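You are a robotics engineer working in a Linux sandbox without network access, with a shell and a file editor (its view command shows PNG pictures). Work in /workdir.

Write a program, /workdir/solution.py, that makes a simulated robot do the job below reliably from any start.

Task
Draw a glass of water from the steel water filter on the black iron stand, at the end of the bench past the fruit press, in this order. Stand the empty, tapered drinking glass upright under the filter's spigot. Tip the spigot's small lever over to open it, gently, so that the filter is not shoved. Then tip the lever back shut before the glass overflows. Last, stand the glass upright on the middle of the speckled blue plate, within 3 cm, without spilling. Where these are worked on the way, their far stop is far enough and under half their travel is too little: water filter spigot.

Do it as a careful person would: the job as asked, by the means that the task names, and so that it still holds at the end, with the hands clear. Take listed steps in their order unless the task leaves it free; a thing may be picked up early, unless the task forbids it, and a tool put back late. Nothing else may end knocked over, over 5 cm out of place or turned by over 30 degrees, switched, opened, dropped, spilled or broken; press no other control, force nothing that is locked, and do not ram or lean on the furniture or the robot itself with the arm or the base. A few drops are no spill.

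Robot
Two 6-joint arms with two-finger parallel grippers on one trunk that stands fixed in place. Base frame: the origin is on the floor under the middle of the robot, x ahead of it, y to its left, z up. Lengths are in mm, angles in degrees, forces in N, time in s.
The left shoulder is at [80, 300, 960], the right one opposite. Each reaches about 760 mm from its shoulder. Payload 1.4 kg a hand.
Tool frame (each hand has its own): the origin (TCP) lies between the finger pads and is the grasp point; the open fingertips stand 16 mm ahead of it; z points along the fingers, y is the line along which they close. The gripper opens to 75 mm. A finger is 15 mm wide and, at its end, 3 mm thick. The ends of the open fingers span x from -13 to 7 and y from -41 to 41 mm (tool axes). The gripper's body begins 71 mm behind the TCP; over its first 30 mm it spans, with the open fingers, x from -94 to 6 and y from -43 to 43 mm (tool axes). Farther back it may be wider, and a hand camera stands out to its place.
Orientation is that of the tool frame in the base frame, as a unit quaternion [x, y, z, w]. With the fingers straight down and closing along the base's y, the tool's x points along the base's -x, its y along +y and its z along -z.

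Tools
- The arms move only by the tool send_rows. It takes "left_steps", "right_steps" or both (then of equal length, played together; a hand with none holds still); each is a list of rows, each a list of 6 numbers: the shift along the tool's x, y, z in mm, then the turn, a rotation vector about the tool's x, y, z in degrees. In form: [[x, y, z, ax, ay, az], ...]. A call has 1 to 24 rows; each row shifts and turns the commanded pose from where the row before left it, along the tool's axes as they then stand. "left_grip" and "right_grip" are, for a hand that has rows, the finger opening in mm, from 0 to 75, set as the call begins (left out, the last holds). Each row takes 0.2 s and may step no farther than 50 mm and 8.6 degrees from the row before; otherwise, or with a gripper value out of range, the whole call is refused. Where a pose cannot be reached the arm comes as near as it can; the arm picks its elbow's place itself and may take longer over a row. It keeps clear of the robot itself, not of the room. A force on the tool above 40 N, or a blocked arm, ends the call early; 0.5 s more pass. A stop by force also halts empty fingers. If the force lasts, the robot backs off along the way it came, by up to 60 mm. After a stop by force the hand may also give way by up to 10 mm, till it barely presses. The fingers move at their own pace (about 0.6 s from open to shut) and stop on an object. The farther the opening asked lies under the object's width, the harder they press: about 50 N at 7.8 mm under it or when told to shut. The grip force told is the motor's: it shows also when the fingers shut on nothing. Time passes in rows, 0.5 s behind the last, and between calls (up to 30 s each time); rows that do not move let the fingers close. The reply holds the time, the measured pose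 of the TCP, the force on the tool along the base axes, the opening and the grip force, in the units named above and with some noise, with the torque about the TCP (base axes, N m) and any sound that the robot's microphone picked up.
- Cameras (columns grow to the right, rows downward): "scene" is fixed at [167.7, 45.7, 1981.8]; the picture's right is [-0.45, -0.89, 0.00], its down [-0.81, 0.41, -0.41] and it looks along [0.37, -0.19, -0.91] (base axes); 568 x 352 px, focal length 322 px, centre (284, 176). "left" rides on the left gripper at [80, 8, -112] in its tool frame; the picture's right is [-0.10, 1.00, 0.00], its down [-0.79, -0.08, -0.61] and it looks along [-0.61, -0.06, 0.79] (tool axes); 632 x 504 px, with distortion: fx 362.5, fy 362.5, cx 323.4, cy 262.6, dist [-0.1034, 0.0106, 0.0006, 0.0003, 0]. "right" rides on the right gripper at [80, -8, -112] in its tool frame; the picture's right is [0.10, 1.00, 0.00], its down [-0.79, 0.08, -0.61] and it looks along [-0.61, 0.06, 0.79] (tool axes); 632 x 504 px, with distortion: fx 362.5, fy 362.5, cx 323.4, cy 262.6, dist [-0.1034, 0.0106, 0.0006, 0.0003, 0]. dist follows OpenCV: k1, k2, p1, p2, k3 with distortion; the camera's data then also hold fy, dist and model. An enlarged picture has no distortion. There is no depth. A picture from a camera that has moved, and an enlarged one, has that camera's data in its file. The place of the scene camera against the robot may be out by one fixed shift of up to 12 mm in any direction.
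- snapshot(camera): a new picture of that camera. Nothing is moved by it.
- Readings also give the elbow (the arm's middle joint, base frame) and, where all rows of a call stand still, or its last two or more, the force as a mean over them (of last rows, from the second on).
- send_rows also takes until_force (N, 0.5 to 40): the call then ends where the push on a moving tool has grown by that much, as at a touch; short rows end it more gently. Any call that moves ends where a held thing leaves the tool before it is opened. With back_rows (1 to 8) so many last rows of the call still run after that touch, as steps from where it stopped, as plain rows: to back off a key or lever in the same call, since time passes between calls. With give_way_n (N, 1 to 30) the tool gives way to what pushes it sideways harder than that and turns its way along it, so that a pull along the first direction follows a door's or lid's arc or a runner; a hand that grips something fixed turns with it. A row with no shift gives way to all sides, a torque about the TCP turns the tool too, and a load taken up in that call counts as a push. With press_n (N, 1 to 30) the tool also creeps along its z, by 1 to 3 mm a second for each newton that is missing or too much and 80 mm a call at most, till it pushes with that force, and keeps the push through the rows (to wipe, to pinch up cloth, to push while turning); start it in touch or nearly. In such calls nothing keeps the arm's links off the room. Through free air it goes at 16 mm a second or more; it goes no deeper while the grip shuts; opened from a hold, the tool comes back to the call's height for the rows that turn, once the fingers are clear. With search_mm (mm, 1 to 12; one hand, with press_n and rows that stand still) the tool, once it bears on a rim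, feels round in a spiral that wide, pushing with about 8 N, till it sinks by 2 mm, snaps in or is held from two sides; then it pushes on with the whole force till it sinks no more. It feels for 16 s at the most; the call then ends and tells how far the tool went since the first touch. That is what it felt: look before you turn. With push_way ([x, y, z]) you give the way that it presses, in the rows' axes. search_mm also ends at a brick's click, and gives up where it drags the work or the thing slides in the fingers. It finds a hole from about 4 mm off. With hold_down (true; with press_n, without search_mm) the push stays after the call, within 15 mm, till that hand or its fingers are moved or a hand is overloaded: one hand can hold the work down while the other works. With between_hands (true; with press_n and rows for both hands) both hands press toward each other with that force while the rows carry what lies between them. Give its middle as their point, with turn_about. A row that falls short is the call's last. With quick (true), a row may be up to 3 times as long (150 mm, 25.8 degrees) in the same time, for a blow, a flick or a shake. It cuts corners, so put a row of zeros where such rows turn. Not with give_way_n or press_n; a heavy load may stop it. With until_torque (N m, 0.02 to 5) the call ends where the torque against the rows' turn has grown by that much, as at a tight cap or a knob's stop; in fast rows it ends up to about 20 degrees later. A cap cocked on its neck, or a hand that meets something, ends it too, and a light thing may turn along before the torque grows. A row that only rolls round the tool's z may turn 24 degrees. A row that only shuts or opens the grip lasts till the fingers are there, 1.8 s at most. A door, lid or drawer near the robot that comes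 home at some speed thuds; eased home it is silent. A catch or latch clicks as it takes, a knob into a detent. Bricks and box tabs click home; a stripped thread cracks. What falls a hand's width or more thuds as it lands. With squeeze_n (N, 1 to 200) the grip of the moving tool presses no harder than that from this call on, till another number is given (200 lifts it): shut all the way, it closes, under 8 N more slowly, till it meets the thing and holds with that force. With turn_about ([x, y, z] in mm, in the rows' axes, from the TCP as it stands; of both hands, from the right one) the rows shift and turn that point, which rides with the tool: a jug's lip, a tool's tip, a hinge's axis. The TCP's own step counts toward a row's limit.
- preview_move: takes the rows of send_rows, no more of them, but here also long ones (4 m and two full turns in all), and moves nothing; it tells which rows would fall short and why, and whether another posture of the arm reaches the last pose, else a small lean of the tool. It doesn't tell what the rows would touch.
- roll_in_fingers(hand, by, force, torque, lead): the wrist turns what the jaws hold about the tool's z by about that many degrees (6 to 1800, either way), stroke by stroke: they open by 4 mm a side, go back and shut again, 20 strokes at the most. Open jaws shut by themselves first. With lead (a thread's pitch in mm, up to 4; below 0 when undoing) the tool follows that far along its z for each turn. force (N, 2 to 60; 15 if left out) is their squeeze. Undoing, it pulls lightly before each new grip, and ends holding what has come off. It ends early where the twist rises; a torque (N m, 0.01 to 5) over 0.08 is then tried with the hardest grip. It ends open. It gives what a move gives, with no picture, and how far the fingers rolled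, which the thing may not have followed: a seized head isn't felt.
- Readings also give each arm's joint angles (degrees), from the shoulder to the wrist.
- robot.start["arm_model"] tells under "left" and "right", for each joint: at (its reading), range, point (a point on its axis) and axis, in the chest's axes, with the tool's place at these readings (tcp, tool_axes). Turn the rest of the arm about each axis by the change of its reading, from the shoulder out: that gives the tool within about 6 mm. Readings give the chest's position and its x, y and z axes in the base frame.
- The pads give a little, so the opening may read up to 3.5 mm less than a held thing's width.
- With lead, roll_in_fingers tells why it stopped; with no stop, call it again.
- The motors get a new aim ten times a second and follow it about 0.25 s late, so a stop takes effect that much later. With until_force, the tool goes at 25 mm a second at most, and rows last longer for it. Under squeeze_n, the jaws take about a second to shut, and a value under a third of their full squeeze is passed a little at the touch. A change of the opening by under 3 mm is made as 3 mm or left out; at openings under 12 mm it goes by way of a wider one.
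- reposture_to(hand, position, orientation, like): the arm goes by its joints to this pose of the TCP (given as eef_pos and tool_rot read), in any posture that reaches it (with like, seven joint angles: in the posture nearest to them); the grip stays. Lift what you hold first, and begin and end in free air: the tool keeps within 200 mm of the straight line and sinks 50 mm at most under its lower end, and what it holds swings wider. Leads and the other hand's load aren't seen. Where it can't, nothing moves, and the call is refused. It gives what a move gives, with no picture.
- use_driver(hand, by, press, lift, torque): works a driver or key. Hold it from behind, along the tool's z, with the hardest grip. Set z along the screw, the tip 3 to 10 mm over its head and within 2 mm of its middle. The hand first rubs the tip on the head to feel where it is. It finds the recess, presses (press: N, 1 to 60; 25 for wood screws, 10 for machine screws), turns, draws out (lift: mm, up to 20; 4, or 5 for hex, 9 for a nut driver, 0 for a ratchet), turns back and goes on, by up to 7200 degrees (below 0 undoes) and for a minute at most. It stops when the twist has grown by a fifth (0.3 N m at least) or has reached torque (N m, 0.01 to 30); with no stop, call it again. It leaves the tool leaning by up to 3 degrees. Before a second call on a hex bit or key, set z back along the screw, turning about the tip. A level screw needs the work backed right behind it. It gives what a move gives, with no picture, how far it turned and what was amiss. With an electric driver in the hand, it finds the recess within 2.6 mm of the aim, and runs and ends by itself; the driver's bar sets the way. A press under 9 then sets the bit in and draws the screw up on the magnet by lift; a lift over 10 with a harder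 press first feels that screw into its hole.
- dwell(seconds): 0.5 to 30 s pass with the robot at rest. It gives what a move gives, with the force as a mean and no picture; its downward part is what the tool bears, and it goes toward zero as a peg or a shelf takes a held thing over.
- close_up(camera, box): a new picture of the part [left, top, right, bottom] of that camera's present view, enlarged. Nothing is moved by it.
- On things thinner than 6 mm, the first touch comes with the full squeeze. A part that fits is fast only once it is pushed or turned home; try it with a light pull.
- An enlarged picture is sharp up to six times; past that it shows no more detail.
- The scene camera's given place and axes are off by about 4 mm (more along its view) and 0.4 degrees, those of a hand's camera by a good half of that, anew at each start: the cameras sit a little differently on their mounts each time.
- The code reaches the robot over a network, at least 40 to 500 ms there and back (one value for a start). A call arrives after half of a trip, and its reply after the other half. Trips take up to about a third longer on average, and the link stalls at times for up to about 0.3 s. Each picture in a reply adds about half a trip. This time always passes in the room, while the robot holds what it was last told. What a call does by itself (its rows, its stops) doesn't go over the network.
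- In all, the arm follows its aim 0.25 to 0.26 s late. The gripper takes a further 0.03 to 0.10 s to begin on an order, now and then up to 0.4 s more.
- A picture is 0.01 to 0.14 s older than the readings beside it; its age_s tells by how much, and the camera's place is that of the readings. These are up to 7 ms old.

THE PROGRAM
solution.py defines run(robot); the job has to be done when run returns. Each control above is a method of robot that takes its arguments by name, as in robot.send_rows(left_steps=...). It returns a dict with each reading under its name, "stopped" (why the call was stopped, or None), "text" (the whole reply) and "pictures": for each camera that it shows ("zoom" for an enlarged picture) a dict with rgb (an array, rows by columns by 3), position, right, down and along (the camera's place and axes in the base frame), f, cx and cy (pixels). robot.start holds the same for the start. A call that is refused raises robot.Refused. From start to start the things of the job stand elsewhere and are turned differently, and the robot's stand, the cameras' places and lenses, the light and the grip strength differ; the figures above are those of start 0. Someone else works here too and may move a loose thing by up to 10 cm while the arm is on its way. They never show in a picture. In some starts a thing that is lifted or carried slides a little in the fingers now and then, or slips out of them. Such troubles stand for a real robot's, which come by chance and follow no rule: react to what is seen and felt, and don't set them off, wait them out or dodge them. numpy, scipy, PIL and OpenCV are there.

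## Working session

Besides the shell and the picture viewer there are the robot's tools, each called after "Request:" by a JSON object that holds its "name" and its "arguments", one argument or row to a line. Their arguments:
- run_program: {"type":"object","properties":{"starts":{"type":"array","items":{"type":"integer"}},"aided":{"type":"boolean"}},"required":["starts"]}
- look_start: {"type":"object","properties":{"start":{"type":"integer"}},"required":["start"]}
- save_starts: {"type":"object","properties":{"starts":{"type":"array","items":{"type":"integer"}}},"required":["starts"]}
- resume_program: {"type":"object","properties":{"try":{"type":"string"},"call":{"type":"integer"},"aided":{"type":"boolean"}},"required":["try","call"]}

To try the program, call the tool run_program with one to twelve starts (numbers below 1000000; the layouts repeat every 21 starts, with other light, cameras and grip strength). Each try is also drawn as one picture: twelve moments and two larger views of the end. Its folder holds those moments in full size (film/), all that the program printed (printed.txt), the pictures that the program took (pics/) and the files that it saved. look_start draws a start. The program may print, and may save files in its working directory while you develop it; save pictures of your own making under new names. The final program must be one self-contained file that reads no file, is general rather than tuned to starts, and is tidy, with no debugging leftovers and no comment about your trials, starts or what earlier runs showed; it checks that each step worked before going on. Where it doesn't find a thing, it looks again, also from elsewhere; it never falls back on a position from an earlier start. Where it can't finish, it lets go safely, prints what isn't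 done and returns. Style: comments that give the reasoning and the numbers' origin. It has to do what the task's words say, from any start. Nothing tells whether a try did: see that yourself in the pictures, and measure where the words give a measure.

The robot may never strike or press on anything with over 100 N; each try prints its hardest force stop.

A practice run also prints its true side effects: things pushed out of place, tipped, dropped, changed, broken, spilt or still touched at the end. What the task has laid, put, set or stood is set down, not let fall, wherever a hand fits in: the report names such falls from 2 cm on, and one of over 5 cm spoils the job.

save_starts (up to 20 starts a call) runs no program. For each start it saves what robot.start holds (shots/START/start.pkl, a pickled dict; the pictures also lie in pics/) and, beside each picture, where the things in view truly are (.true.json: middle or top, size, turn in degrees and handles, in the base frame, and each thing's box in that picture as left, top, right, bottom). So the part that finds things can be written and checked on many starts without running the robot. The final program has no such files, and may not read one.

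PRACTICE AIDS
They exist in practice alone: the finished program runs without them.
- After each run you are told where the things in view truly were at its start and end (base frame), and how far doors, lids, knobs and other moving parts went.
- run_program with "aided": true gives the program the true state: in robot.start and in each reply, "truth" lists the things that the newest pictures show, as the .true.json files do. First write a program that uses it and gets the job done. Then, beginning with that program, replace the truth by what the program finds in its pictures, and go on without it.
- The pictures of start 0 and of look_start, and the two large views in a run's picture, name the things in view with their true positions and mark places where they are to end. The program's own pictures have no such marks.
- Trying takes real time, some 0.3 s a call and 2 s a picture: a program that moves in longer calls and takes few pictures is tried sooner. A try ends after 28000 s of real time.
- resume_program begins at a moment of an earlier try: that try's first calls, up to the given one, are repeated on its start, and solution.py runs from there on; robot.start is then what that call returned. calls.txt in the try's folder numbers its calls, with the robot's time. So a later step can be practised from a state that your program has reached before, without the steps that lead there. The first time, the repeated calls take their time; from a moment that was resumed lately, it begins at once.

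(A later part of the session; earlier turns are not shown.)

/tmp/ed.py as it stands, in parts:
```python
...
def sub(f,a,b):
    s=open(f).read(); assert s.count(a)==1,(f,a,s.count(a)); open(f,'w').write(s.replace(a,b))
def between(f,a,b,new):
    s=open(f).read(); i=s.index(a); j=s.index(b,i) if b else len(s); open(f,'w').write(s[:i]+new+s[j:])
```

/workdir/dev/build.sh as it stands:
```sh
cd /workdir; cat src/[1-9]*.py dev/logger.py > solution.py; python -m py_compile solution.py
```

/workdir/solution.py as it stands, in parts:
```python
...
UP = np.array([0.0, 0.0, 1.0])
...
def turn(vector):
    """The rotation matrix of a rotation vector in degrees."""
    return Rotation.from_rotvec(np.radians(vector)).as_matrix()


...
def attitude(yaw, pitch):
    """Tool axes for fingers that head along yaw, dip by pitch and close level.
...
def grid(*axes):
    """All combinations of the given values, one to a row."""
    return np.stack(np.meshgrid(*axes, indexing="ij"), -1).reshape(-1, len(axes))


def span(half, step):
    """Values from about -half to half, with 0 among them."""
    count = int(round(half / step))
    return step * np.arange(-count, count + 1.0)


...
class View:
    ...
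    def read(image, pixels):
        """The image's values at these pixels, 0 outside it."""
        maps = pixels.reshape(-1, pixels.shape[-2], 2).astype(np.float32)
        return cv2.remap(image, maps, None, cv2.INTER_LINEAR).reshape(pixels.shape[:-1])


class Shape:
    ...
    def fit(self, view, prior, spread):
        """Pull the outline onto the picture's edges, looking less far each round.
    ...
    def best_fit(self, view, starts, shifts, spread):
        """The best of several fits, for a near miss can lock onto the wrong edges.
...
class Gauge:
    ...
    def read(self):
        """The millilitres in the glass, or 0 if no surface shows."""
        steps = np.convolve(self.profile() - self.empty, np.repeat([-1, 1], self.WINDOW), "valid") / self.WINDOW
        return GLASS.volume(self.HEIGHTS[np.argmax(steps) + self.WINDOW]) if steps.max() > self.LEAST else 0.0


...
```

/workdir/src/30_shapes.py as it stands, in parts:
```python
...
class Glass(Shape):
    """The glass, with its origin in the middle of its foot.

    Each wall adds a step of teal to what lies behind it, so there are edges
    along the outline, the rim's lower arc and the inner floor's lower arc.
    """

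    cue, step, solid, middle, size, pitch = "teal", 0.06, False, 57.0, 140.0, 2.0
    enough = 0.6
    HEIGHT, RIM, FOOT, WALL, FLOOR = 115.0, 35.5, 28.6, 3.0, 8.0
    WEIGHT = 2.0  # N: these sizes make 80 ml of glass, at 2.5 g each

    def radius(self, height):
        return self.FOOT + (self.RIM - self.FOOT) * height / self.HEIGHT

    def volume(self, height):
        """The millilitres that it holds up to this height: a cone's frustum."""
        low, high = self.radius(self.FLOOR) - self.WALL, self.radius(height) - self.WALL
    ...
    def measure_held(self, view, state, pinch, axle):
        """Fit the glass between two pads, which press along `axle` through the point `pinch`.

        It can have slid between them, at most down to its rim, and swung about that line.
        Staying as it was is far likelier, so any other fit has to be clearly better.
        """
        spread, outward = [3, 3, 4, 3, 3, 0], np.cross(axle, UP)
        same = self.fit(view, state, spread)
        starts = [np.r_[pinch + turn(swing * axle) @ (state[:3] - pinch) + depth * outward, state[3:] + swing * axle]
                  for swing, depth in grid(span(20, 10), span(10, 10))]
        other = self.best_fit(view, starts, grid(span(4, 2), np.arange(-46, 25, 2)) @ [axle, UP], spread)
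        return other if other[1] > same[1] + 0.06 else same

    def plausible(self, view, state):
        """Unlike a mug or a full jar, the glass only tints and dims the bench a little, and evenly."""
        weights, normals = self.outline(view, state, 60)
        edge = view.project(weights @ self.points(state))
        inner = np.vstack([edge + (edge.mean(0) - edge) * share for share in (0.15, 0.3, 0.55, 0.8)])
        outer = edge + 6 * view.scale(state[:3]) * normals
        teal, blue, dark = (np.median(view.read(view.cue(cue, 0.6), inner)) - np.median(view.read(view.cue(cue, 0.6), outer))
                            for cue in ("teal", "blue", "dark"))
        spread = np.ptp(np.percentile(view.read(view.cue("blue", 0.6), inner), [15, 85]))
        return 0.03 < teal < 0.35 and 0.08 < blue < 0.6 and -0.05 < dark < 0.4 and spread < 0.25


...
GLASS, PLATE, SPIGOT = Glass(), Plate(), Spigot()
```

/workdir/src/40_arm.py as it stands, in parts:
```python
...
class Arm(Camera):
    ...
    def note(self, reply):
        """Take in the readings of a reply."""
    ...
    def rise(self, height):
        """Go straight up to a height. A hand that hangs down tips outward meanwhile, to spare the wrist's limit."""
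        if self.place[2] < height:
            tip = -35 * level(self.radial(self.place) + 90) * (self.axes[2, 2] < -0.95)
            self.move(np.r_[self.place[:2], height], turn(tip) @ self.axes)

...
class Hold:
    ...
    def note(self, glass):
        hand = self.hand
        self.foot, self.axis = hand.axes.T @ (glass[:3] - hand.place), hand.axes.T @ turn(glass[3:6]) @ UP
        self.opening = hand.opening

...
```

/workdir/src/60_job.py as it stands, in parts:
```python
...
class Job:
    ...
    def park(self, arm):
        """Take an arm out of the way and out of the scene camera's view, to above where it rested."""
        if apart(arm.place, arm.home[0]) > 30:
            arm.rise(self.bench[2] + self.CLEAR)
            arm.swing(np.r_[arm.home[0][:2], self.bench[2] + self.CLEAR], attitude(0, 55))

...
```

```bash
cd /workdir; cat src/40_arm.py src/50_gauge.py
```

```text
# ---------------------------------------------------------------- the arms

def legs(rows):
    """Shares (0 to 1) of a way that would take so many rows at full pace, eased and split into calls."""
    # A half cosine peaks at 1.57 times its mean pace; a call has 24 rows at most.
    rows = max(1.6 * rows, 2)
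    calls = int(np.ceil(rows / 24))
    ease = (1 - np.cos(np.linspace(0, np.pi, int(np.ceil(rows / calls)) + 1)[1:])) / 2
    return [(call + ease) / calls for call in range(calls)]


class Arm(Camera):
    """One arm and its camera.

    The joints are soft, so the command has to lead the place that is meant:
    aim = plan + drag + load + sag, joint by joint. Drag is friction, and follows
    the way a joint last turned. The load is the weight in the hand. Sag is the
    rest, and is learnt after each free move.
    The wrist also stands some degrees off its readings. That bias is learnt from
    how upright things seem to lean, and `place` and `axes` are corrected for it.
    """

    wobble = 3.0
    JOINTS = [0, 1, 3, 4, 5, 6]  # the third reading belongs to no joint
    # Degrees of lead that friction takes; on the low side, so that corrections do not overshoot.
    FRICTION = np.array([0.2, 0.45, 0.45, 0.35, 0.2, 0.2])
    STIFFNESS = np.array([80, 80, 80, 10, 10, 10])  # N m per radian, from how far the joints give under a load
    REACH = 680.0   # mm from the shoulder at which it can stand a glass; the elbow is straight at 710
    MOST_SAG = 1.5  # degrees; an arm that lags by more is held up by something, and must not push on

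    def __init__(self, robot, name):
        super().__init__(robot, name)
        self.side = 1 if name == "left" else -1  # the arms and hands mirror each other in y
        start = robot.start
        model, chest = start["arm_model"][name], np.array(start["chest position"])
        self.zero = np.array(model["at"])[self.JOINTS]
        self.limits = np.array(model["range"])[self.JOINTS]
        self.pivots = np.array(model["point"])[self.JOINTS] + chest
        self.axles = np.array(model["axis"])[self.JOINTS]
        self.home = np.array(model["tcp"]) + chest, Rotation.from_matrix(np.array(model["tool_axes"]).T).as_matrix()
        self.bias, self.clicks = np.zeros(6), 0
        self.note(start)
        self.forget_lead()
        # The camera on its mount, in tool axes; calibrate() finds the mount's error.
        self.camera = self.shifted(start["pictures"][name], self.read, (np.zeros(3), np.eye(3)))
        self.mount = np.zeros(3)

    def note(self, reply):
        """Take in the readings of a reply."""
        self.time, self.opening = reply["time"], reply[self.name + "_grip_width"]
        self.clicks += "click" in reply.get("text", "")
        self.read = np.array(reply[self.name + "_eef_pos"]), Rotation.from_quat(reply[self.name + "_tool_rot"]).as_matrix()
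        # The model is some millimetres off, so take the angles that put its tool just where the tool is read.
        angles = np.array(reply[self.name + "_joint angles"])[self.JOINTS]
        solved = self.solve(*self.read, angles)
        self.angles = (angles if solved is None else solved) + self.bias
        self.place, self.axes, _ = self.forward(self.angles)

    def forget_lead(self):
        """Start afresh from a command that lies where the tool is, as it does after a stop."""
        self.aim, self.drag = self.read, np.zeros(6)
        self.relax()

    def relax(self):
        """Mean to stay where the tool is, and neither to bear nor to push anything."""
        self.plan, self.load, self.sag = self.angles, 0.0, np.zeros(6)

    def forward(self, angles):
        """The tool's place and axes at these joint angles, and their slopes per degree."""
        rotation, offset, pivots, axles = np.eye(3), np.zeros(3), [], []
        for pivot, axle, joint in zip(self.pivots, self.axles, turn(self.axles * (angles - self.zero)[:, None])):
            pivots.append(rotation @ pivot + offset)
            axles.append(rotation @ axle)
            offset = offset + rotation @ (pivot - joint @ pivot)
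            rotation = rotation @ joint
        place = rotation @ self.home[0] + offset
        slopes = np.vstack([np.radians(np.cross(axles, place - np.array(pivots))).T, np.array(axles).T])
        return place, rotation @ self.home[1], slopes

    def solve(self, place, axes, near=None):
        """Joint angles within their limits that reach this pose, or None."""
        angles = self.angles if near is None else near
        for _ in range(40):
            now, now_axes, slopes = self.forward(angles)
            error = np.r_[place - now, turn_vector(axes @ now_axes.T)]
            if np.abs(error).max() < 0.02:
                return angles
            change = np.linalg.solve(slopes.T @ slopes + 1e-3 * np.eye(6), slopes.T @ error)
            angles = np.clip(angles + change * min(1, 20 / np.abs(change).max()), *self.limits.T)
        return None

    def radial(self, place):
        """The heading from the shoulder to a place: the one in which the arm reaches farthest."""
        return heading(place[:3] - self.pivots[0])

    def reaches(self, place):
        return apart(place, self.pivots[0]) < self.REACH

    def follow(self, path, free=True, grip=None, load=None, **options):
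        """Send the joints along a path, a row to each posture. `free` says that nothing is touched.

        A new `load` (N) is taken up evenly on the way. Raises Stopped if the call ends early.
        """
        rows, last, (place, axes) = [], self.plan, self.aim
        for angles, borne in zip(path, np.linspace(self.load, self.load if load is None else load, len(path) + 1)[1:]):
            self.drag = np.clip(self.drag + 4 * (angles - last), -self.FRICTION, self.FRICTION)
            levers = np.degrees(self.forward(angles)[2][2]) / 1000
            lead = self.drag + self.sag + np.degrees(borne * levers / self.STIFFNESS)
            goal, goal_axes, _ = self.forward(angles + lead - self.bias)
            row = np.r_[axes.T @ (goal - place), turn_vector(axes.T @ goal_axes)]
            # A row may have 50 mm and 8.6 degrees; the next one makes up for what is cut off.
            row /= max(1, np.linalg.norm(row[:3]) / 49, np.linalg.norm(row[3:]) / 8.5)
            last, place, axes = angles, place + axes @ row[:3], axes @ turn(row[3:])
            rows.append(row.tolist())
        if grip is not None:
            options[self.name + "_grip"] = float(grip)
        reply = self.robot.send_rows(**{self.name + "_steps": rows}, **options)
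        self.plan, self.aim, self.load = last, (place, axes), borne
        self.note(reply)
        if reply["stopped"] or "out of reach" in reply["text"]:
            self.forget_lead()
            raise Stopped(reply["stopped"] or "a pose is out of reach")
        if free:
            self.sag = np.clip(self.sag + self.plan - self.angles, -self.MOST_SAG, self.MOST_SAG)
            self.plan = self.angles

    def trace(self, pose, rows, **options):
        """Follow pose(t) for t from 0 to 1, which would take so many rows at full pace."""
        path = [self.plan]
        for t in np.concatenate(legs(rows)):
            path.append(self.solve(*pose(t), path[-1]))
            if path[-1] is None:
                raise Stopped("a pose is out of reach")
        for leg in np.split(np.array(path[1:]), len(legs(rows))):
            self.follow(leg, **options)

    def move(self, place, axes=None, stride=30.0, **options):
        """Go straight to a pose, at most `stride` mm and 6 degrees a row; the lead has to fit in a row too."""
        start, start_axes, _ = self.forward(self.plan)
        twist = np.zeros(3) if axes is None else turn_vector(axes @ start_axes.T)
        self.trace(lambda t: (start + (place - start) * t, turn(twist * t) @ start_axes),
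                   max(np.linalg.norm(place - start) / stride, np.linalg.norm(twist) / 6), **options)

    def reach(self, place, axes, stride, tolerance):
        """Go straight to a pose, and correct until the reading is within `tolerance` mm of it."""
        for _ in range(5):
            self.move(place, axes, stride)
            if np.linalg.norm(place - self.place) < tolerance:
                break

    def swing(self, place, axes):
        """Go through free air by turning the joints evenly, which keeps them inside their limits."""
        start, goal = self.plan, self.solve(place, axes)
        if goal is None:
            raise Stopped("a pose is out of reach")
        rates = [self.forward(start + (goal - start) * t)[2] @ (goal - start) for t in np.linspace(0, 1, 7)]
        for leg in legs(max(max(np.linalg.norm(rate[:3]) / 38, np.linalg.norm(rate[3:]) / 6) for rate in rates)):
            self.follow([start + (goal - start) * t for t in leg])

    def rise(self, height):
        """Go straight up to a height. A hand that hangs down tips outward meanwhile, to spare the wrist's limit."""
        if self.place[2] < height:
            tip = -35 * level(self.radial(self.place) + 90) * (self.axes[2, 2] < -0.95)
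            self.move(np.r_[self.place[:2], height], turn(tip) @ self.axes)

    def grip(self, opening, squeeze=200):
        """Set the fingers and wait until they are there."""
        self.follow([self.plan], free=False, grip=opening, squeeze_n=squeeze)

    def bear(self, load):
        """Take up a weight (N) on the spot, or hand it over to what lies under it."""
        if abs(load - self.load) > 0.01:
            self.follow([self.plan] * 5, free=False, load=load)

    def pause(self, seconds):
        self.note(self.robot.dwell(seconds=seconds))

    @staticmethod
    def shifted(picture, old, new):
        """A picture's camera data, carried along from one pose (place, axes) of the tool to another."""
        rotation = new[1] @ old[1].T
        return dict(picture, position=new[0] + rotation @ (np.array(picture["position"]) - old[0]),
                    **{key: rotation @ picture[key] for key in ("right", "down", "along")})

    def calibrate(self):
        """Find the camera's mount error from where the first picture shows the open fingertips."""
        view, tips = View(self.camera), Fingertips()
        shifts = grid(span(6, 1.2), span(6, 1.2), span(15, 2.5)) @ view.axes
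        state = np.r_[shifts[np.argmax(tips.sweep(view, np.zeros(6), shifts, 1.0))], 0, 0, 0]
        state, share = tips.fit(view, state, [4, 4, 4, 0, 0, 0.2])
        if share > tips.enough:
            self.mount = -state[:3]

    def view(self, picture=None):
        """A picture of this hand's camera as a View, with the hand itself left out."""
        taken_at = self.read if picture else (np.zeros(3), np.eye(3))
        view = View(self.shifted(picture or self.camera, taken_at, (self.place, self.axes)), self.axes @ self.mount)
        # The gripper's parts in tool axes, with a millimetre or two to spare.
        finger = np.array([[8, -0.5, 17], [-7, -0.5, 16], [-26, -0.5, -9], [-80, -0.5, -70], [8, -0.5, -70],
                           [8, 4, 16], [8, 23, -56], [8, 23, -70]]) + [0, self.opening / 2, 0]
        rack = grid((-20, 8), self.side * (self.opening / 2 + np.array([23, -35])), (-61, -70))
        rail = grid((-94, 7), (-50, 50), (-70, -90))
        for part in (finger, finger * [1, -1, 1], rack, rail):
            view.hide(self.place + part @ self.axes.T)
        return view

    def sight_standing(self, shape, guess, slack):
        """Sight a thing that stands upright, and put its seeming lean down to the wrist's bias."""
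        state = self.sight(shape, np.r_[guess[:3], 0, 0, guess[5:]], slack)
        if state is None:
            return None
        place, axes, slopes = self.forward(self.angles)
        change = np.r_[0, 0, 0, -np.linalg.pinv(slopes[3:5, 3:]) @ state[3:5]]
        self.bias, self.angles, self.plan = self.bias + change, self.angles + change, self.plan + change
        self.place, self.axes, _ = self.forward(self.angles)
        return np.r_[self.place + self.axes @ axes.T @ (state[:3] - place), 0, 0, state[5:]]

    def seek(self, shape, around, half):
        """The state of a standing thing within `half` (x, y) of a state, or None.

        Three heights are tried, for the hand's own height is not sure.
        """
        view = self.look()
        found = [hit for rise in (0, -20, 20) for hit in shape.search(view, around + rise * np.eye(len(around))[2], half, 5, 2)]
        for _, guess in sorted(found, key=lambda hit: -hit[0])[:4]:
            state = self.sight_standing(shape, guess, 25)
            if state is not None:
                return state
        return None


class Hold:
    """How the glass sits in the fingers: its foot and its axis, in tool axes."""

    # The camera's housing reaches about 2 cm under its lens, and has to clear the edge of the plate's rim.
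    LENS_OVER_FOOT = 34.0

    def __init__(self, hand, glass):
        self.hand = hand
        self.note(glass)
        self.first_foot = self.foot

    def note(self, glass):
        hand = self.hand
        self.foot, self.axis = hand.axes.T @ (glass[:3] - hand.place), hand.axes.T @ turn(glass[3:6]) @ UP
        self.opening = hand.opening

    def glass(self):
        """The glass's state, wherever the hand now is."""
        hand = self.hand
        return np.r_[hand.place + hand.axes @ self.foot, np.degrees(np.cross(UP, hand.axes @ self.axis))]

    def pose(self, foot, twist=0.0):
        """The pose that holds the glass upright with its foot at this place, turned by `twist` degrees.

        A glass that has ridden up or swung is left leaning a little, if the camera would come too low.
        """
        axes = turn(twist * UP) @ turn(-self.glass()[3:]) @ self.hand.axes
        while (axes @ (self.hand.camera["position"] - self.foot))[2] < self.LENS_OVER_FOOT:
            axes = turn(0.5 * axes[:, 1]) @ axes
        return foot - axes @ self.foot, axes

    def check(self):
        """Take note of how the glass sits now. Tells whether it is in the fingers at all."""
        hand, glass = self.hand, self.glass()
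        # It is 57 mm wide at its foot and 71 at its rim, and the pads give by up to 3.5.
        if not 53 < hand.opening < 73:
            return False
        state, share = GLASS.measure_held(hand.look(), glass, hand.place, hand.axes[:, 1])
        if share >= GLASS.enough:
            self.note(state)
        elif abs(hand.opening - self.opening) > 1:
            # Unseen, a slide still shows: the fingers' opening follows the taper.
            glass[2] -= (hand.opening - self.opening) * GLASS.HEIGHT / (2 * (GLASS.RIM - GLASS.FOOT))
            self.note(glass)
        return True

    def slid(self):
        """Whether its foot has moved by 1 cm since it was gripped, which is more than the pads give."""
        return np.linalg.norm(self.foot - self.first_foot) > 10


# ---------------------------------------------------------------- the water

class Gauge:
    """Reads the water in the glass from the side, through a camera that stands still.

    Water makes the glass paler up to its surface. Taking off the picture of the
    empty glass removes the background, and a step along the height is not
    upset by a change of exposure.
    """

    HEIGHTS = np.arange(Glass.FLOOR, Glass.HEIGHT - 1)
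    WINDOW = 8      # mm that are compared below and above the surface
    LEAST = 0.06    # water gives a step of over 0.1 in log brightness, a moving shadow about a third of that

    def __init__(self, camera, glass):
        self.camera, self.glass = camera, glass
        self.empty = self.profile()

    def profile(self):
        """The brightness up the middle of the glass. The median drops glints."""
        view = self.camera.look(self.glass[:3] + GLASS.middle * UP, 1.3 * GLASS.size)
        across = np.outer(span(18, 1.5), level(heading(self.glass[:3] - view.origin) + 90))
        points = self.glass[:3] + (self.HEIGHTS[:, None, None] * UP + across) @ turn(self.glass[3:6]).T
        return -np.median(view.read(view.cue("dark", 1.0), view.project(points)), axis=1)

    def read(self):
        """The millilitres in the glass, or 0 if no surface shows."""
        steps = np.convolve(self.profile() - self.empty, np.repeat([-1, 1], self.WINDOW), "valid") / self.WINDOW
        return GLASS.volume(self.HEIGHTS[np.argmax(steps) + self.WINDOW]) if steps.max() > self.LEAST else 0.0
```

```bash
cd /workdir; sed -n 1,280p src/60_job.py
```

```text
# ---------------------------------------------------------------- the job

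class Job:
    """The right hand does the work. The left one watches the water, and takes over if the plate lies far off."""

    # The part of a bench of usual height that the arms can reach: its middle, and half its depth and width.
    BENCH, BENCH_HALF = np.array([560.0, 0.0, 900.0, 0, 0, 0]), (240, 600)
    TRIES = 7       # of a step; each slide of the glass costs one
    CLEAR = 190.0   # height over the bench at which a hand passes over glass, jars and mugs

    # The glass is taken from the side, a little over its middle, where the 75 mm jaws have 5 mm to spare
    # on each side. At this pitch the camera under the hand clears the bench, and the gripper's top the spigot.
    GRASP, PITCH = 66.0, 25.0
    LOW, HIGH = 16.0, 34.0  # carrying heights: just clear of the bench, and clear of the plate's rim
    LANE = 135.0            # this far in front of the spigot, the glass passes the press and the stand's legs
    AROUND_PLATE = 170.0    # this far from the plate's middle, the glass's foot is 3 cm clear of the rim
    SHORT = 8.0             # the glass stops this short of the plate's middle: things behind the plate may overhang it
    STAGE = 80.0            # the hold is checked this often; a glass that drags its foot so far leans by under 10 degrees

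    # The lever snaps to the nearer end of its 50 degrees, so a turn of 35 is enough either way. The arm
    # reaches no steeper pitch out there, and at a lower one the camera would come near the glass.
    SHUT_PITCH, OPEN_PITCH = -24.0, 11.0
    # The TCP from the pivot, for level fingers: their lower edge is 7 mm under it, and so clears the block by 9.
    PINCH = np.array([-3.0, 0.0, 16.0])

    FLOW = 25.0      # ml/s of the open spigot
    PORTION = 220.0  # ml: four fifths of the glass's depth, which leaves 2 cm for carrying
    # Seconds' worth of full flow that run while the lever is turned open, and while it is turned back.
    OPENING, SHUTTING = 0.6, 1.4

    def __init__(self, robot):
        self.overhead, self.hand, self.other = Overhead(robot), Arm(robot, "right"), Arm(robot, "left")
        self.mishaps = Trouble, robot.Refused
        self.bench = self.BENCH.copy()
        self.plate = self.spigot = self.glass = None
        self.hold = None       # a Hold, while the glass is held
        self.facing = False    # whether the open hand stands right in front of the glass
        self.running = False   # whether the spigot may be open
        self.water = 0.0       # the millilitres that have been drawn
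        self.stood = False     # whether the glass has been seen standing under the spigot
        self.served = False    # whether it has been seen standing on the plate's middle

    def do(self):
        self.hand.calibrate()
        self.other.calibrate()
        self.survey()
        if self.persist(self.fill_glass):
            self.persist(self.stand_on_plate)
        for step, done in (("stand the glass under the spigot", self.stood),
                           ("draw a glass of water", self.water > self.PORTION * 2 / 3),
                           ("shut the spigot", not self.running),
                           ("stand the glass on the plate", self.served)):
            if not done:
                print("Not done:", step)

    def persist(self, step):
        """Do a step; after a mishap, get clear and begin it again with a new look. Tells whether it got done."""
        for _ in range(self.TRIES):
            try:
                step()
                return True
            except self.mishaps as mishap:
                print("Trouble:", mishap)
                self.get_clear()
        return False

    def get_clear(self):
        """Shut the spigot, put the glass down and draw both hands back, as far as each can be done."""
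        for step in (self.shut_spigot, self.put_down, self.let_go, lambda: self.park(self.other)):
            try:
                step()
            except self.mishaps as mishap:
                print("Trouble in getting clear:", mishap)

    # ------------------------------------------------------------ finding things

    def survey(self):
        """First guesses, while the resting arms hide nothing. The plate's size tells the bench's height."""
        self.plate = next(self.overhead.seek(PLATE, self.bench, self.BENCH_HALF), None)
        if self.plate is not None:
            self.bench[2] = self.plate[2]
        self.spigot = next(self.overhead.seek(SPIGOT, self.anywhere(SPIGOT), self.BENCH_HALF), None)
        self.glass = next(self.overhead.seek(GLASS, self.bench, self.BENCH_HALF), None)

    def anywhere(self, shape):
        """The state of a thing that stands in the middle of the bench."""
        return np.r_[self.bench[:2], self.bench[2] + SPIGOT.HEIGHT, 0, 0, 0, SPIGOT.SHUT] if shape is SPIGOT else self.bench

    def hints(self, shape, last=None):
        """Places at which to look for a thing: where it last was, then what the scene camera and the hand see.

        The hand goes to three lookouts, and so uncovers other parts of the scene camera's view too.
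        """
        hand = self.hand
        if last is not None:
            yield last
        yield from self.overhead.seek(shape, self.anywhere(shape), self.BENCH_HALF)
        for yaw in hand.side * np.array([20, -15, -50]):
            self.lift_hand()
            hand.swing(np.r_[(hand.pivots[0] + 330 * level(yaw))[:2], self.bench[2] + self.CLEAR], attitude(yaw, 50))
            state = hand.seek(shape, self.anywhere(shape), self.BENCH_HALF)
            if state is not None:
                yield state
            yield from self.overhead.seek(shape, self.anywhere(shape), self.BENCH_HALF)

    def lift_hand(self):
        """Bring the hand above the things on the bench, before it goes any way across."""
        self.facing = False
        if self.hand.place[2] < self.bench[2] + self.CLEAR - 60:
            self.hand.rise(self.bench[2] + self.CLEAR - 10)

    def park(self, arm):
        """Take an arm out of the way and out of the scene camera's view, to above where it rested."""
        if apart(arm.place, arm.home[0]) > 30:
            arm.rise(self.bench[2] + self.CLEAR)
            arm.swing(np.r_[arm.home[0][:2], self.bench[2] + self.CLEAR], attitude(0, 55))

    def find_spigot(self):
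        """Measure the spigot with the empty hand: it cannot be seen well through the glass."""
        hand = self.hand
        for guess in self.hints(SPIGOT, self.spigot):
            yaw = hand.radial(guess)
            pose = guess[:3] - 115 * level(yaw) + 25 * UP, attitude(yaw, self.PITCH)
            if hand.solve(*pose) is None:
                continue
            self.lift_hand()
            hand.swing(*pose)
            # The first look allows for a wrist that is 6 degrees off; the second has the spigot in its middle.
            state = hand.sight_standing(SPIGOT, guess, 60)
            state = None if state is None else hand.sight_standing(SPIGOT, state, 12)
            if state is not None:
                self.spigot, self.bench[2] = state, state[2] - SPIGOT.HEIGHT
                return
        raise Trouble("the spigot is not to be seen")

    def beside(self, place, yaw, back, height, pitch):
        """The pose that faces a place along a heading."""
        return place[:3] + height * UP - back * level(yaw), attitude(yaw, pitch)

    def approach(self, glass):
        """The heading along which to take the glass.

        Straight out is best, but a near glass is taken aslant, so that the elbow does not go behind the robot.
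        """
        radial = self.hand.radial(glass)
        for yaw in radial + self.hand.side * np.arange(0, 51, 10):
            postures = [self.hand.solve(*self.beside(glass, yaw, back, self.GRASP, self.PITCH)) for back in (65, 0)]
            if all(angles is not None and angles[1] > -22 for angles in postures):
                break
        return yaw

    def overlook(self, guess):
        """Look for the glass from above its rim, where a glass that has been moved is not in the way."""
        hand = self.hand
        for _ in range(3):
            guess = np.r_[guess[:2], self.bench[2:]]
            yaw = np.clip(self.approach(guess), hand.radial(guess) - 35, hand.radial(guess) + 35)
            poses = [self.beside(guess, yaw, *view) for view in ((110, 150, 52), (170, 140, 36))]
            poses = [pose for pose in poses if hand.solve(*pose) is not None]
            if not poses:
                break
            self.lift_hand()
            hand.swing(*poses[0])
            state = hand.seek(GLASS, guess, (120, 120))
            if state is None or apart(state, guess) < 40:
                return state
            guess = state
        return None

    def face_glass(self):
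        """Stand off from the glass, far enough to see all of it and to leave the watcher's view free."""
        self.hand.move(*self.beside(self.glass, self.approach(self.glass), 115, 95, self.PITCH), stride=20)
        self.facing = True

    def find_glass(self):
        state = self.hand.sight_standing(GLASS, self.glass, 25) if self.facing else None
        if state is None:
            state = next(filter(lambda seen: seen is not None, map(self.overlook, self.hints(GLASS, self.glass))), None)
        if state is None:
            raise Trouble("no standing glass is to be seen")
        self.glass = state

    def find_plate(self):
        self.plate = next(self.hints(PLATE), None)
        if self.plate is None:
            raise Trouble("the plate is not to be seen")

    # ------------------------------------------------------------ handling the glass

    def pick(self):
        """Close in on the glass in steps, measuring it anew after each, and grip it."""
        hand, yaw = self.hand, self.approach(self.glass)
        # 65 mm off the fingertips are in front of the glass, and 34 mm off they have 1 cm of room. They
        # stop short of its axis, which keeps the gripper's top farther from the spigot.
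        for back, stride, tolerance in ((65, 25, 5), (34, 10, 2.5), (4, 10, 2.5)):
            hand.reach(*self.beside(self.glass, yaw, back, self.GRASP, self.PITCH), stride, tolerance)
            self.facing = True
            state = hand.sight_standing(GLASS, self.glass, 15)
            if state is None:
                raise Trouble("the glass is no longer where the hand was going")
            self.glass = state
        self.bench[2] = self.glass[2]  # as this hand reads heights, in this posture
        hand.grip(0, squeeze=45)
        self.hold = Hold(hand, self.glass)
        self.check_hold()

    def check_hold(self):
        """See that the glass is in the fingers, and where: it may have slid."""
        hand, held = self.hand, self.hold.check()
        self.glass = self.hold.glass()
        if not held:
            # Fingers that have ridden up off the glass must not open inside its rim.
            self.hold = None
            hand.relax()
            hand.move(hand.place + 15 * UP, stride=8)
            raise Trouble("the glass is not in the fingers")

    def carry(self, place, height, yaw=None, stride=18, firm=True):
        """Bring the glass to a height over the bench at this place, with the fingers along `yaw`.

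        At 18 mm a row, eased, the water's surface tilts by about a degree. `firm` asks for a new
        grip after a slide; without it, the glass is lifted again as it now sits.
        """
        hand, hold, goal = self.hand, self.hold, np.r_[place[:2], self.bench[2] + height]
        hand.bear(GLASS.WEIGHT + 0.0098 * self.water)
        for _ in range(16):
            foot = hold.glass()[:3]
            lifting = foot[2] < goal[2] - 10
            share = 0 if lifting else 1 / max(np.ceil(apart(foot, goal) / self.STAGE), 1)
            twist = 0 if yaw is None else share * (yaw - heading(hand.axes[:, 2]))
            pose = hold.pose(np.r_[(foot + share * (goal - foot))[:2], goal[2]], twist)
            hand.reach(*pose, 8 if lifting else stride, 3.5 if share == 1 else 6)
            self.check_hold()
            if firm and hold.slid():
                raise Trouble("the glass has slid in the fingers")
            if np.linalg.norm(self.glass[:3] - goal) < 7:
                return
        raise Trouble("the glass does not get to where it is carried")

    def lower(self, place, height=0.0):
        """Lower the glass onto a top at this height over the bench.

        Friction swamps the force readings, but the soft joints tell instead: once the arm stops
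        bearing the weight, a glass that does not stand yet sinks on, by 15 mm or more.
        """
        hand, hold = self.hand, self.hold
        foot = np.r_[place[:2], self.bench[2] + height]
        for _ in range(4):
            hand.move(*hold.pose(foot), stride=4, free=False)
            hand.bear(0)
            self.glass = hold.glass()
            if self.glass[2] > foot[2] - 4:
                break
            foot[2] = self.glass[2] - 2

    def set_down(self, place, height=0.0):
        """Bring the glass exactly over a place, stand it there and let it go."""
        self.carry(place, height + 8, stride=8, firm=False)
        self.lower(place, height)
        self.let_go()

    def put_down(self):
        """Stand a glass that is still held where it is; near the plate's rim, inside or outside of that."""
        if self.hold is None:
            return
        self.hand.pause(1)  # fingers that have lost it take a moment to shut
        self.check_hold()
        place, height = self.glass[:3], 0.0
        off = np.inf if self.plate is None else max(apart(place, self.plate), 1.0)
        if off < PLATE.RADIUS + GLASS.FOOT + 20:
            inside = off < PLATE.RADIUS - GLASS.FOOT
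            place = self.plate[:3] + (place - self.plate[:3]) * (min(off, self.SHORT) if inside else self.AROUND_PLATE) / off
            height = PLATE.WELL if inside else 0.0
            if apart(place, self.glass) > 15 and self.hand.reaches(place):
                self.carry(place, self.HIGH, firm=False)
            else:
                place = self.glass
        self.lower(place, height)

    def let_go(self):
```

```bash
cd /workdir; sed -n 281,540p src/60_job.py; cat dev/t_track.py; cat /tmp/ed.py; cat dev/logger.py dev/brief.sh
```

```text
        """Open the hand and draw it back, until the fingertips are 2 cm from a glass that was in it."""
        hand, self.hold, self.facing = self.hand, None, False
        hand.relax()
        hand.grip(75)
        if hand.axes[2, 2] > -0.7:  # a steeper hand is above everything
            hand.move(hand.place - 75 * level(heading(hand.axes[:, 2])) + 6 * UP, stride=12)

    # ------------------------------------------------------------ under the spigot

    def spot(self):
        """The place on the bench for the glass: 7 mm in front of the nozzle, to keep the gripper from the filter."""
        return self.spigot[:3] - 10 * level(self.spigot[5]) - SPIGOT.HEIGHT * UP

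    def in_lane(self, place):
        """A place, drawn back to the lane if it lies farther out."""
        front = level(self.spigot[5])
        return place[:3] - front * max((place[:3] - self.spot()) @ front + self.LANE, 0)

    def lane_end(self):
        """The place from which the glass goes in under the spigot."""
        return self.spot() - self.LANE * level(self.hand.radial(self.spigot))

    def fill_glass(self):
        self.shut_spigot()
        if not self.water:
            self.find_spigot()
            self.find_glass()
            if apart(self.glass, self.spot()) > 12:
                self.stand_under_spigot()
            self.draw_water()

    def stand_under_spigot(self):
        self.pick()
        yaw, spot = self.hand.radial(self.spigot), self.spot()
        if apart(self.glass, spot) > 60:
            near_plate = self.plate is not None and min(
                apart(self.plate, place) for place in (self.glass, self.in_lane(self.glass))) < self.AROUND_PLATE
            height = self.HIGH if near_plate else self.LOW
            self.carry(self.in_lane(self.glass), height)
            self.carry(self.lane_end(), height, yaw)
            self.carry(self.glass, self.LOW)
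        self.carry(spot, self.LOW, yaw, stride=12)
        self.set_down(spot)

    def post_watcher(self):
        """Put the left hand where it sees the glass from the side, past the press and under the right arm.

        Gives the glass's state as that hand sees it.
        """
        watcher = self.other
        watcher.rise(self.bench[2] + self.CLEAR)
        for yaw in self.spigot[5] + np.array([-58, -66]):
            place, axes = self.beside(self.spot(), yaw, 560, self.CLEAR, 35)
            watcher.swing(place, axes)
            watcher.move(place - 55 * UP)
            # A wrist that is 6 degrees off puts things 8 cm off at this range.
            state = watcher.sight(GLASS, np.r_[self.glass[:3], 0, 0, 0], 90)
            state = None if state is None else watcher.sight(GLASS, state, 30)
            if state is not None:
                return state
            watcher.move(place)
        raise Trouble("the left hand does not see the glass under the spigot")

    def stays(self, watched):
        """Whether the watcher still sees the glass's rim within 7 mm of where it was."""
        state, view = self.other.sight(GLASS, watched, 20), self.other.view()
        if state is None:
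            return False
        rims = view.project([seen[:3] + turn(seen[3:6]) @ (GLASS.HEIGHT * UP) for seen in (state, watched)])
        return apart(*rims) < 7 * view.scale(watched[:3])

    # ------------------------------------------------------------ the lever

    def at_lever(self, pitch, back=0.0, up=0.0):
        """The pose that pinches the lever by its sides. All pitches lie on one circle around its pivot."""
        frame = turn(self.spigot[5] * UP)
        place = self.spigot[:3] + frame @ (turn([0, pitch, 0]) @ self.PINCH + [-back, 0, up])
        return place, frame @ attitude(0, pitch)

    def sight_lever(self, pitch, back):
        """Measure the spigot, and the lever's lean, from this far in front of it."""
        self.hand.reach(*self.at_lever(pitch, back, 3), 10, 3)
        state = self.hand.sight_standing(SPIGOT, self.spigot, 15)
        if state is None:
            raise Trouble("the spigot is no longer where the hand was going")
        self.spigot = state

    def pinch(self, pitch):
        """Grip the 12 mm lever hard. Shut fingers have passed over it; at 24 mm they are on the block."""
        for _ in range(3):
            self.hand.grip(0)
            if 9 < self.hand.opening < 15:
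                return
            self.spigot[2] += 4 if self.hand.opening > 12 else -4
            self.hand.move(*self.at_lever(pitch), stride=5, grip=34)
        raise Trouble("the fingers do not get hold of the lever")

    def tip(self, start, end):
        """Turn the pinched lever about its pivot, and let it snap home. Gives the time at which the turn ended.

        A push that is hard enough to tip the lever can slide the whole filter on its stand; a twist cannot.
        """
        self.hand.trace(lambda t: self.at_lever(start + (end - start) * t), abs(end - start) / 7, free=False)
        ended = self.hand.time
        self.hand.grip(26)
        return ended

    def draw_water(self):
        hand = self.hand
        self.face_glass()
        watched = self.post_watcher()
        self.find_glass()
        self.facing = False
        hand.move(*self.at_lever(0, 100, 5), stride=25, grip=34)
        self.sight_lever(-12, 55)
        self.sight_lever(self.SHUT_PITCH, 28)
        # The rim is 32 mm in radius inside, and the nozzle 6.
        if apart(self.glass, self.spot()) > 15:
            raise Trouble("the glass does not stand under the nozzle")
        self.stood = True
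        hand.reach(*self.at_lever(self.SHUT_PITCH), 5, 2)
        self.pinch(self.SHUT_PITCH)
        if not self.stays(watched):
            raise Trouble("the glass has been moved from under the spigot")
        gauge = Gauge(self.other, watched)

        self.running, self.water, clicks = True, self.PORTION, hand.clicks
        began = self.tip(self.SHUT_PITCH, self.OPEN_PITCH) - self.OPENING
        opened = hand.clicks > clicks
        self.pinch(self.OPEN_PITCH)
        self.let_run(gauge, began)
        self.tip(self.OPEN_PITCH, self.SHUT_PITCH)
        self.shut_spigot()

        water = gauge.read()
        print(f"The glass holds about {water:.0f} ml.")
        if water or not opened:
            self.water = water
        if not self.water:
            raise Trouble("the spigot did not open")
        self.park(self.other)
        hand.move(*self.at_lever(0, 100, 5), stride=25, grip=75)
        self.face_glass()

    def let_run(self, gauge, began):
        """Wait until the water that runs while the lever is shut will just complete the portion.

        It reckons on from the last good reading, so a gauge that shows nothing leaves it to the clock.
        """
        hand, (when, water), flow = self.hand, (began, 0.0), self.FLOW
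        while True:
            asked, reading = hand.time, gauge.read()
            hand.pause(0.5)  # pictures come without the time
            # A reading that has hardly risen is not the water's surface.
            if reading > water + 0.3 * self.FLOW * (asked - when):
                when, water = asked + 0.3 * (hand.time - 0.5 - asked), reading
                flow = max(self.FLOW, water / (when - began))
            left = when + (self.PORTION - water) / flow - self.SHUTTING - hand.time
            if left < hand.time - asked:
                time.sleep(max(left, 0))
                return

    def shut_spigot(self):
        """See from the lever's lean that the spigot is shut, and work it again while it is not."""
        for _ in range(3):
            if not self.running:
                return
            self.hand.move(*self.at_lever(-15, 40, 3), stride=20, grip=34)
            self.spigot[6] = 0.0
            self.sight_lever(-15, 40)
            self.running = self.spigot[6] > SPIGOT.SHUT + 10
            if self.running:
                self.hand.reach(*self.at_lever(self.OPEN_PITCH), 15, 3)
                self.pinch(self.OPEN_PITCH)
                self.tip(self.OPEN_PITCH, self.SHUT_PITCH)
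        if self.running:
            raise Trouble("the spigot does not shut")

    # ------------------------------------------------------------ onto the plate

    def sight_plate(self, slack, enough=None):
        """Measure the plate with the hand's camera, around the glass in front of it."""
        state = self.hand.sight(PLATE, self.plate, slack, GLASS.points(self.glass), enough)
        if state is not None:
            self.plate = np.r_[state[:3], 0, 0, 0]
        return state is not None

    def follow_plate(self):
        """Ask the scene camera where the plate now lies; if the arm hides it, the last place stands."""
        state = next(self.overhead.seek(PLATE, self.plate, (120, 120)), self.plate)
        self.plate = np.r_[state[:2], self.bench[2:]]

    def stand_on_plate(self):
        self.find_plate()
        if not self.hand.reaches(self.plate):
            if not self.other.reaches(self.glass):
                self.fetch_glass()
                self.set_down(self.glass)
            self.park(self.hand)
            self.hand, self.other, self.facing = self.other, self.hand, False
        self.fetch_glass()
        self.carry_onto_plate()
        self.park(self.hand)
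        off = self.off_middle()
        print(f"The glass stands {off:.0f} mm from the plate's middle.")
        # The task allows 30 mm; the rest is kept for the error of this measure.
        if off > 24:
            raise Trouble("the glass is too far from the plate's middle")
        self.served = True

    def fetch_glass(self):
        """Take the glass and carry it low, for as long as a plate that is moved by 10 cm cannot come in the way."""
        self.find_glass()
        self.pick()
        if apart(self.glass, self.spot()) < self.LANE - 15:
            self.carry(self.lane_end(), self.LOW, stride=12)
        way, near = apart(self.glass, self.plate), self.AROUND_PLATE + 90
        if way > near + 30:
            place = self.in_lane(self.plate[:3] + (self.glass - self.plate)[:3] * near / way)
            self.carry(place, self.LOW, self.hand.radial(place))

    def carry_onto_plate(self):
        hand = self.hand
        for _ in range(4):
            self.follow_plate()
            if not hand.reaches(self.plate):
                raise Trouble("the plate has been moved out of this hand's reach")
            yaw = hand.radial(self.plate)
            # From 7 cm short of the middle, the camera sees two thirds of the rim.
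            self.carry(self.plate[:3] - 70 * level(yaw), self.HIGH, yaw)
            if self.sight_plate(45):
                break
        else:
            raise Trouble("the hand does not see the plate")
        self.bench[2] = self.plate[2]
        # Once inside the rim the glass can go lower. Only the far quarter of the rim shows from here.
        self.carry(self.plate[:3] - 35 * level(yaw), self.HIGH - 10, stride=10, firm=False)
        if not self.sight_plate(15, enough=0.3):
            raise Trouble("the plate is no longer where the hand was going")
        self.set_down(self.plate[:3] - self.SHORT * level(yaw), PLATE.WELL)

    def off_middle(self):
        """How far the standing glass is from the plate's middle.

        The scene camera tells best, for it looks from above and its own error is the same for both.
        """
        plate = self.overhead.sight(PLATE, self.plate, 40)
        foot = None if plate is None else self.overhead.glass_on(plate)
        if foot is not None:
            return apart(foot, plate)
        self.find_glass()
        if not self.sight_plate(40):
            raise Trouble("the plate is not seen around the glass")
        return apart(self.glass, self.plate)


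def run(robot):
    Job(robot).do()
from hx import *
import pickle,os
def segments(run):
    S=stream(run); segs=[]; last=None
    for j,n,st,q,guess,slack,spread,clear in S['fit']:
        if n!='Glass': continue
        if slack!=0: last=None; continue
        cam=S['view'][j][0]; l=[l for l in S['lead'] if l['name']==cam and l['i']<j][-1]
        if last is None: segs.append([]); last=1
        segs[-1].append((j,view(S,j,clear),l['place'],l['axes'],l['opening'],guess,st,true(S['call'][j],'drinking glass')))
    return segs
def rel(s,P,A):
    a=A.T@turn(s[3:6])@UP; f=A.T@(s[:3]-P); out=np.cross([0,1,0],a)
    return np.array([-f@a,f@out,np.degrees(np.arctan2(-a[2],-a[0]))])
def broad(v,state,P,axle):
    spread,outward=[3,3,4,3,3,0],np.cross(axle,UP)
    starts=[np.r_[P+turn(s*axle)@(state[:3]-P)+d*outward,state[3:]+s*axle] for s,d in grid(span(20,10),[-6,0])]
    return GLASS.best_fit(v,starts,grid(span(4,2),np.arange(-46,25,2))@[axle,UP],spread)
for run in sys.argv[1:]:
  for seg in segments(run):
    j,v,P,A,w,g,st,t=seg[0]; foot,ax=A.T@(g[:3]-P),A.T@turn(g[3:6])@UP; line=[]; r0=rel(g,P,A)
    for j,v,P,A,w,g,st,t in seg:
        state=np.r_[P+A@foot,np.degrees(np.cross(UP,A@ax))]
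        same=GLASS.fit(v,state,[.15,.15,.15,.1,.1,0])
        other=max(GLASS.fit(v,state,[3,3,4,3,3,0]),broad(v,state,P,A[:,1]),key=lambda f:f[1])
        s,q=other if other[1]>same[1]+0.1 else same
        if q>=0.55: foot,ax=A.T@(s[:3]-P),A.T@turn(s[3:6])@UP
        d=np.round(rel(s,P,A)-r0).astype(int); o=np.round(rel(st,P,A)-r0).astype(int)
        line.append(f"{'*' if s is other[0] else ''}{q:.2f}:{d[0]},{d[1]},{d[2]}"+(f"({o[0]},{o[1]},{o[2]})" if np.abs(o-d).max()>2 else ''))
    print(run,seg[0][0],' '.join(line),flush=True)
import re
def sub(f,a,b):
    s=open(f).read(); assert s.count(a)==1,(f,a,s.count(a)); open(f,'w').write(s.replace(a,b))
def between(f,a,b,new):
    s=open(f).read(); i=s.index(a); j=s.index(b,i) if b else len(s); open(f,'w').write(s[:i]+new+s[j:])
import pickle, traceback, resource
np.set_printoptions(precision=1,suppress=True,linewidth=200)
class Logged:
    def __init__(s,r): s._r=r; s.start=r.start; s.Refused=r.Refused; s.n=0; s.last=r.start; s.f=open('fits.txt','w',buffering=1); s.p=open('stream.pkl','wb'); s.put('start',r.start)
    def put(s,*a): pickle.dump(a,s.p); s.p.flush()
    def say(s,t): s.f.write(t+'\n')
    def __getattr__(s,n):
        f=getattr(s._r,n)
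        def g(**k):
            o=f(**k); s.n+=1; s.last=dict({a:b for a,b in o.items() if a!='pictures'},call=n,args=k); s.put('call',s.n,s.last)
            if 'time' in o:
                ex=[x[:170] for x in o['text'].split('\n') if not x.startswith(('left_','right_','time','chest','right joints','left joints'))]
                side='left' if 'left_steps' in k else 'right'
                tr=''
                t=true(o,'drinking glass')
                if t: tr+=f" g {t['centre'][0]:.0f} {t['centre'][1]:.0f} {t['foot_top_z'][0]:.0f} {t['tilt']}"
                t=true(o,'water filter spigot')
                if t and (t['now']>0.5 or 'lever' in str(stack()) or 'tip' in stack()): tr+=f" lever {t['now']} {t['pivot'][0]:.0f} {t['pivot'][1]:.0f}"
                s.say(f"[{s.n}] {o['time']} {'>'.join(stack()[-3:])} {side[0]} {np.round(o[side+'_eef_pos']).astype(int)} w {o[side+'_grip_width']}{tr} {ex or ''}")
            return o
        return g
def stack():
    return [f.name for f in traceback.extract_stack() if f.name not in ('g','stack','follow','trace','move','run','do','persist','<module>','_run_code','_run_module_as_main','run_path','_run_module_code')]
def true(l,name):
    t=[t for t in l.get('truth',[]) if t['name']==name]
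    return t[0] if t else None
_run=run; _measure=Shape.measure; _look=Camera.look
def _keep(v):
    return dict({k:x for k,x in v.__dict__.items() if k!='cues'},rgb=cv2.imencode('.png',v.rgb.astype('uint8'),[cv2.IMWRITE_PNG_COMPRESSION,0])[1],clear=np.packbits(v.clear>0.5))
def look(self,*a,**k):
    v=_look(self,*a,**k); _R.put('view',_R.n,self.name,_keep(v)); return v
Camera.look=look
def measure(shape,view,guess,slack,spread,*a,**k):
    st,q=_measure(shape,view,guess,slack,spread,*a,**k); l=_R.last; n=type(shape).__name__; tr=''
    t=true(l,{'Glass':'drinking glass','Plate':'dinner plate','Spigot':'water filter spigot'}.get(n,''))
    if t:
        p=np.array(t['pivot']) if n=='Spigot' else np.r_[t['centre'][:2],t['foot_top_z'][0]]
        tr=f"err {np.round(st[:3]-p).astype(int)}"
    _R.say(f"  [{_R.n}] {l['args'].get('camera')} {n} {np.round(st[:3]).astype(int)} {st[3:]} q {q:.2f} {tr}")
    _R.put('fit',_R.n,n,st,q,np.array(guess),slack,np.array(spread),np.packbits(view.clear>0.5))
    return st,q
Shape.measure=measure
_held=Glass.measure_held
def held(shape,view,state,pinch,axle):
    st,q=_held(shape,view,state,pinch,axle); t=true(_R.last,'drinking glass'); tr=''
    if t: tr=f"err {np.round(st[:3]-np.r_[t['centre'][:2],t['foot_top_z'][0]]).astype(int)}"
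    _R.say(f"  [{_R.n}] held d {np.round(st[:5]-state[:5]).astype(int)} q {q:.2f} {tr}")
    _R.put('fit',_R.n,'Glass',st,q,np.array(state),0,None,np.packbits(view.clear>0.5))
    return st,q
Glass.measure_held=held
_read=Gauge.read
def read(self):
    v=_read(self); _R.say(f"  [{_R.n}] gauge {v:.0f}"); return v
Gauge.read=read
_follow=Arm.follow
def follow(self,path,free=True,grip=None,**o):
    try: _follow(self,path,free,grip,**o)
    finally:
        _R.put('lead',dict(i=_R.n,name=self.name,free=free,goal=np.array(path[-1]),angles=self.angles.copy(),sag=self.sag.copy(),drag=self.drag.copy(),bias=self.bias.copy(),aim=self.aim,place=self.place,axes=self.axes,opening=self.opening))
Arm.follow=follow
_print=print
def print(*a): _R.say('PRINT '+' '.join(map(str,a))); _print(*a)
def run(robot):
    global _R
    _R=Logged(robot)
    try: _run(_R)
    finally: _R.say(f"peak {resource.getrusage(resource.RUSAGE_SELF).ru_maxrss/1024:.0f} MB cpu {time.process_time():.0f} s")
for d in /workdir/runs/$1_*; do echo "== $d"; grep -E "PRINT|stopped|stops|heard|peak" $d/fits.txt | grep -v "heard: click" | cut -c1-230; done
```

```bash
cd /workdir; cp -r src old/src_v4; cat > /tmp/e1.py <<'EOF'
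import sys; sys.path.insert(0,'/tmp')
from ed import *
between('src/60_job.py','    def park(self, arm):','    def find_spigot','''    def park(self, arm):
        """Take an arm out of the way and out of the scene camera's view, to just in front of its shoulder."""
        arm.rise(self.bench[2] + self.CLEAR)
        arm.swing(np.r_[arm.pivots[0][:2] + [270, 0], self.bench[2] + self.CLEAR], attitude(0, 55))

''')
between('src/30_shapes.py','        spread, outward = [3, 3, 4, 3, 3, 0], np.cross(axle, UP)','    def plausible','''        same = self.fit(view, state, [0.15, 0.15, 0.15, 0.1, 0.1, 0])
        spread, outward = [3, 3, 4, 3, 3, 0], np.cross(axle, UP)
        # No start lies farther out: a smaller outline would lock onto the inside of the wall.
        starts = [np.r_[pinch + turn(swing * axle) @ (state[:3] - pinch) + depth * outward, state[3:] + swing * axle]
                  for swing, depth in grid(span(20, 10), (-6, 0))]
        shifts = grid(span(4, 2), np.arange(-46, 25, 2)) @ [axle, UP]
        other = max(self.fit(view, state, spread), self.best_fit(view, starts, shifts, spread), key=lambda fit: fit[1])
        return other if other[1] > same[1] + 0.1 else same

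''')
sub('src/30_shapes.py',"    enough = 0.6\n    HEIGHT, RIM","    enough = 0.6\n    HEIGHT, RIM")
sub('src/40_arm.py',"        if share >= GLASS.enough:\n            self.note(state)","        if share >= 0.55:  # a little less than for a free glass, since the fingers shade it\n            self.note(state)")
EOF
python3 /tmp/e1.py; sh dev/build.sh; python3 -c "import ast;ast.parse(open('solution.py').read())"; ls runs | tail -8
```

```text
023_start4
023_start9
024_start43
024_start45
024_start47
024_start48
024_start49
024_start55
```

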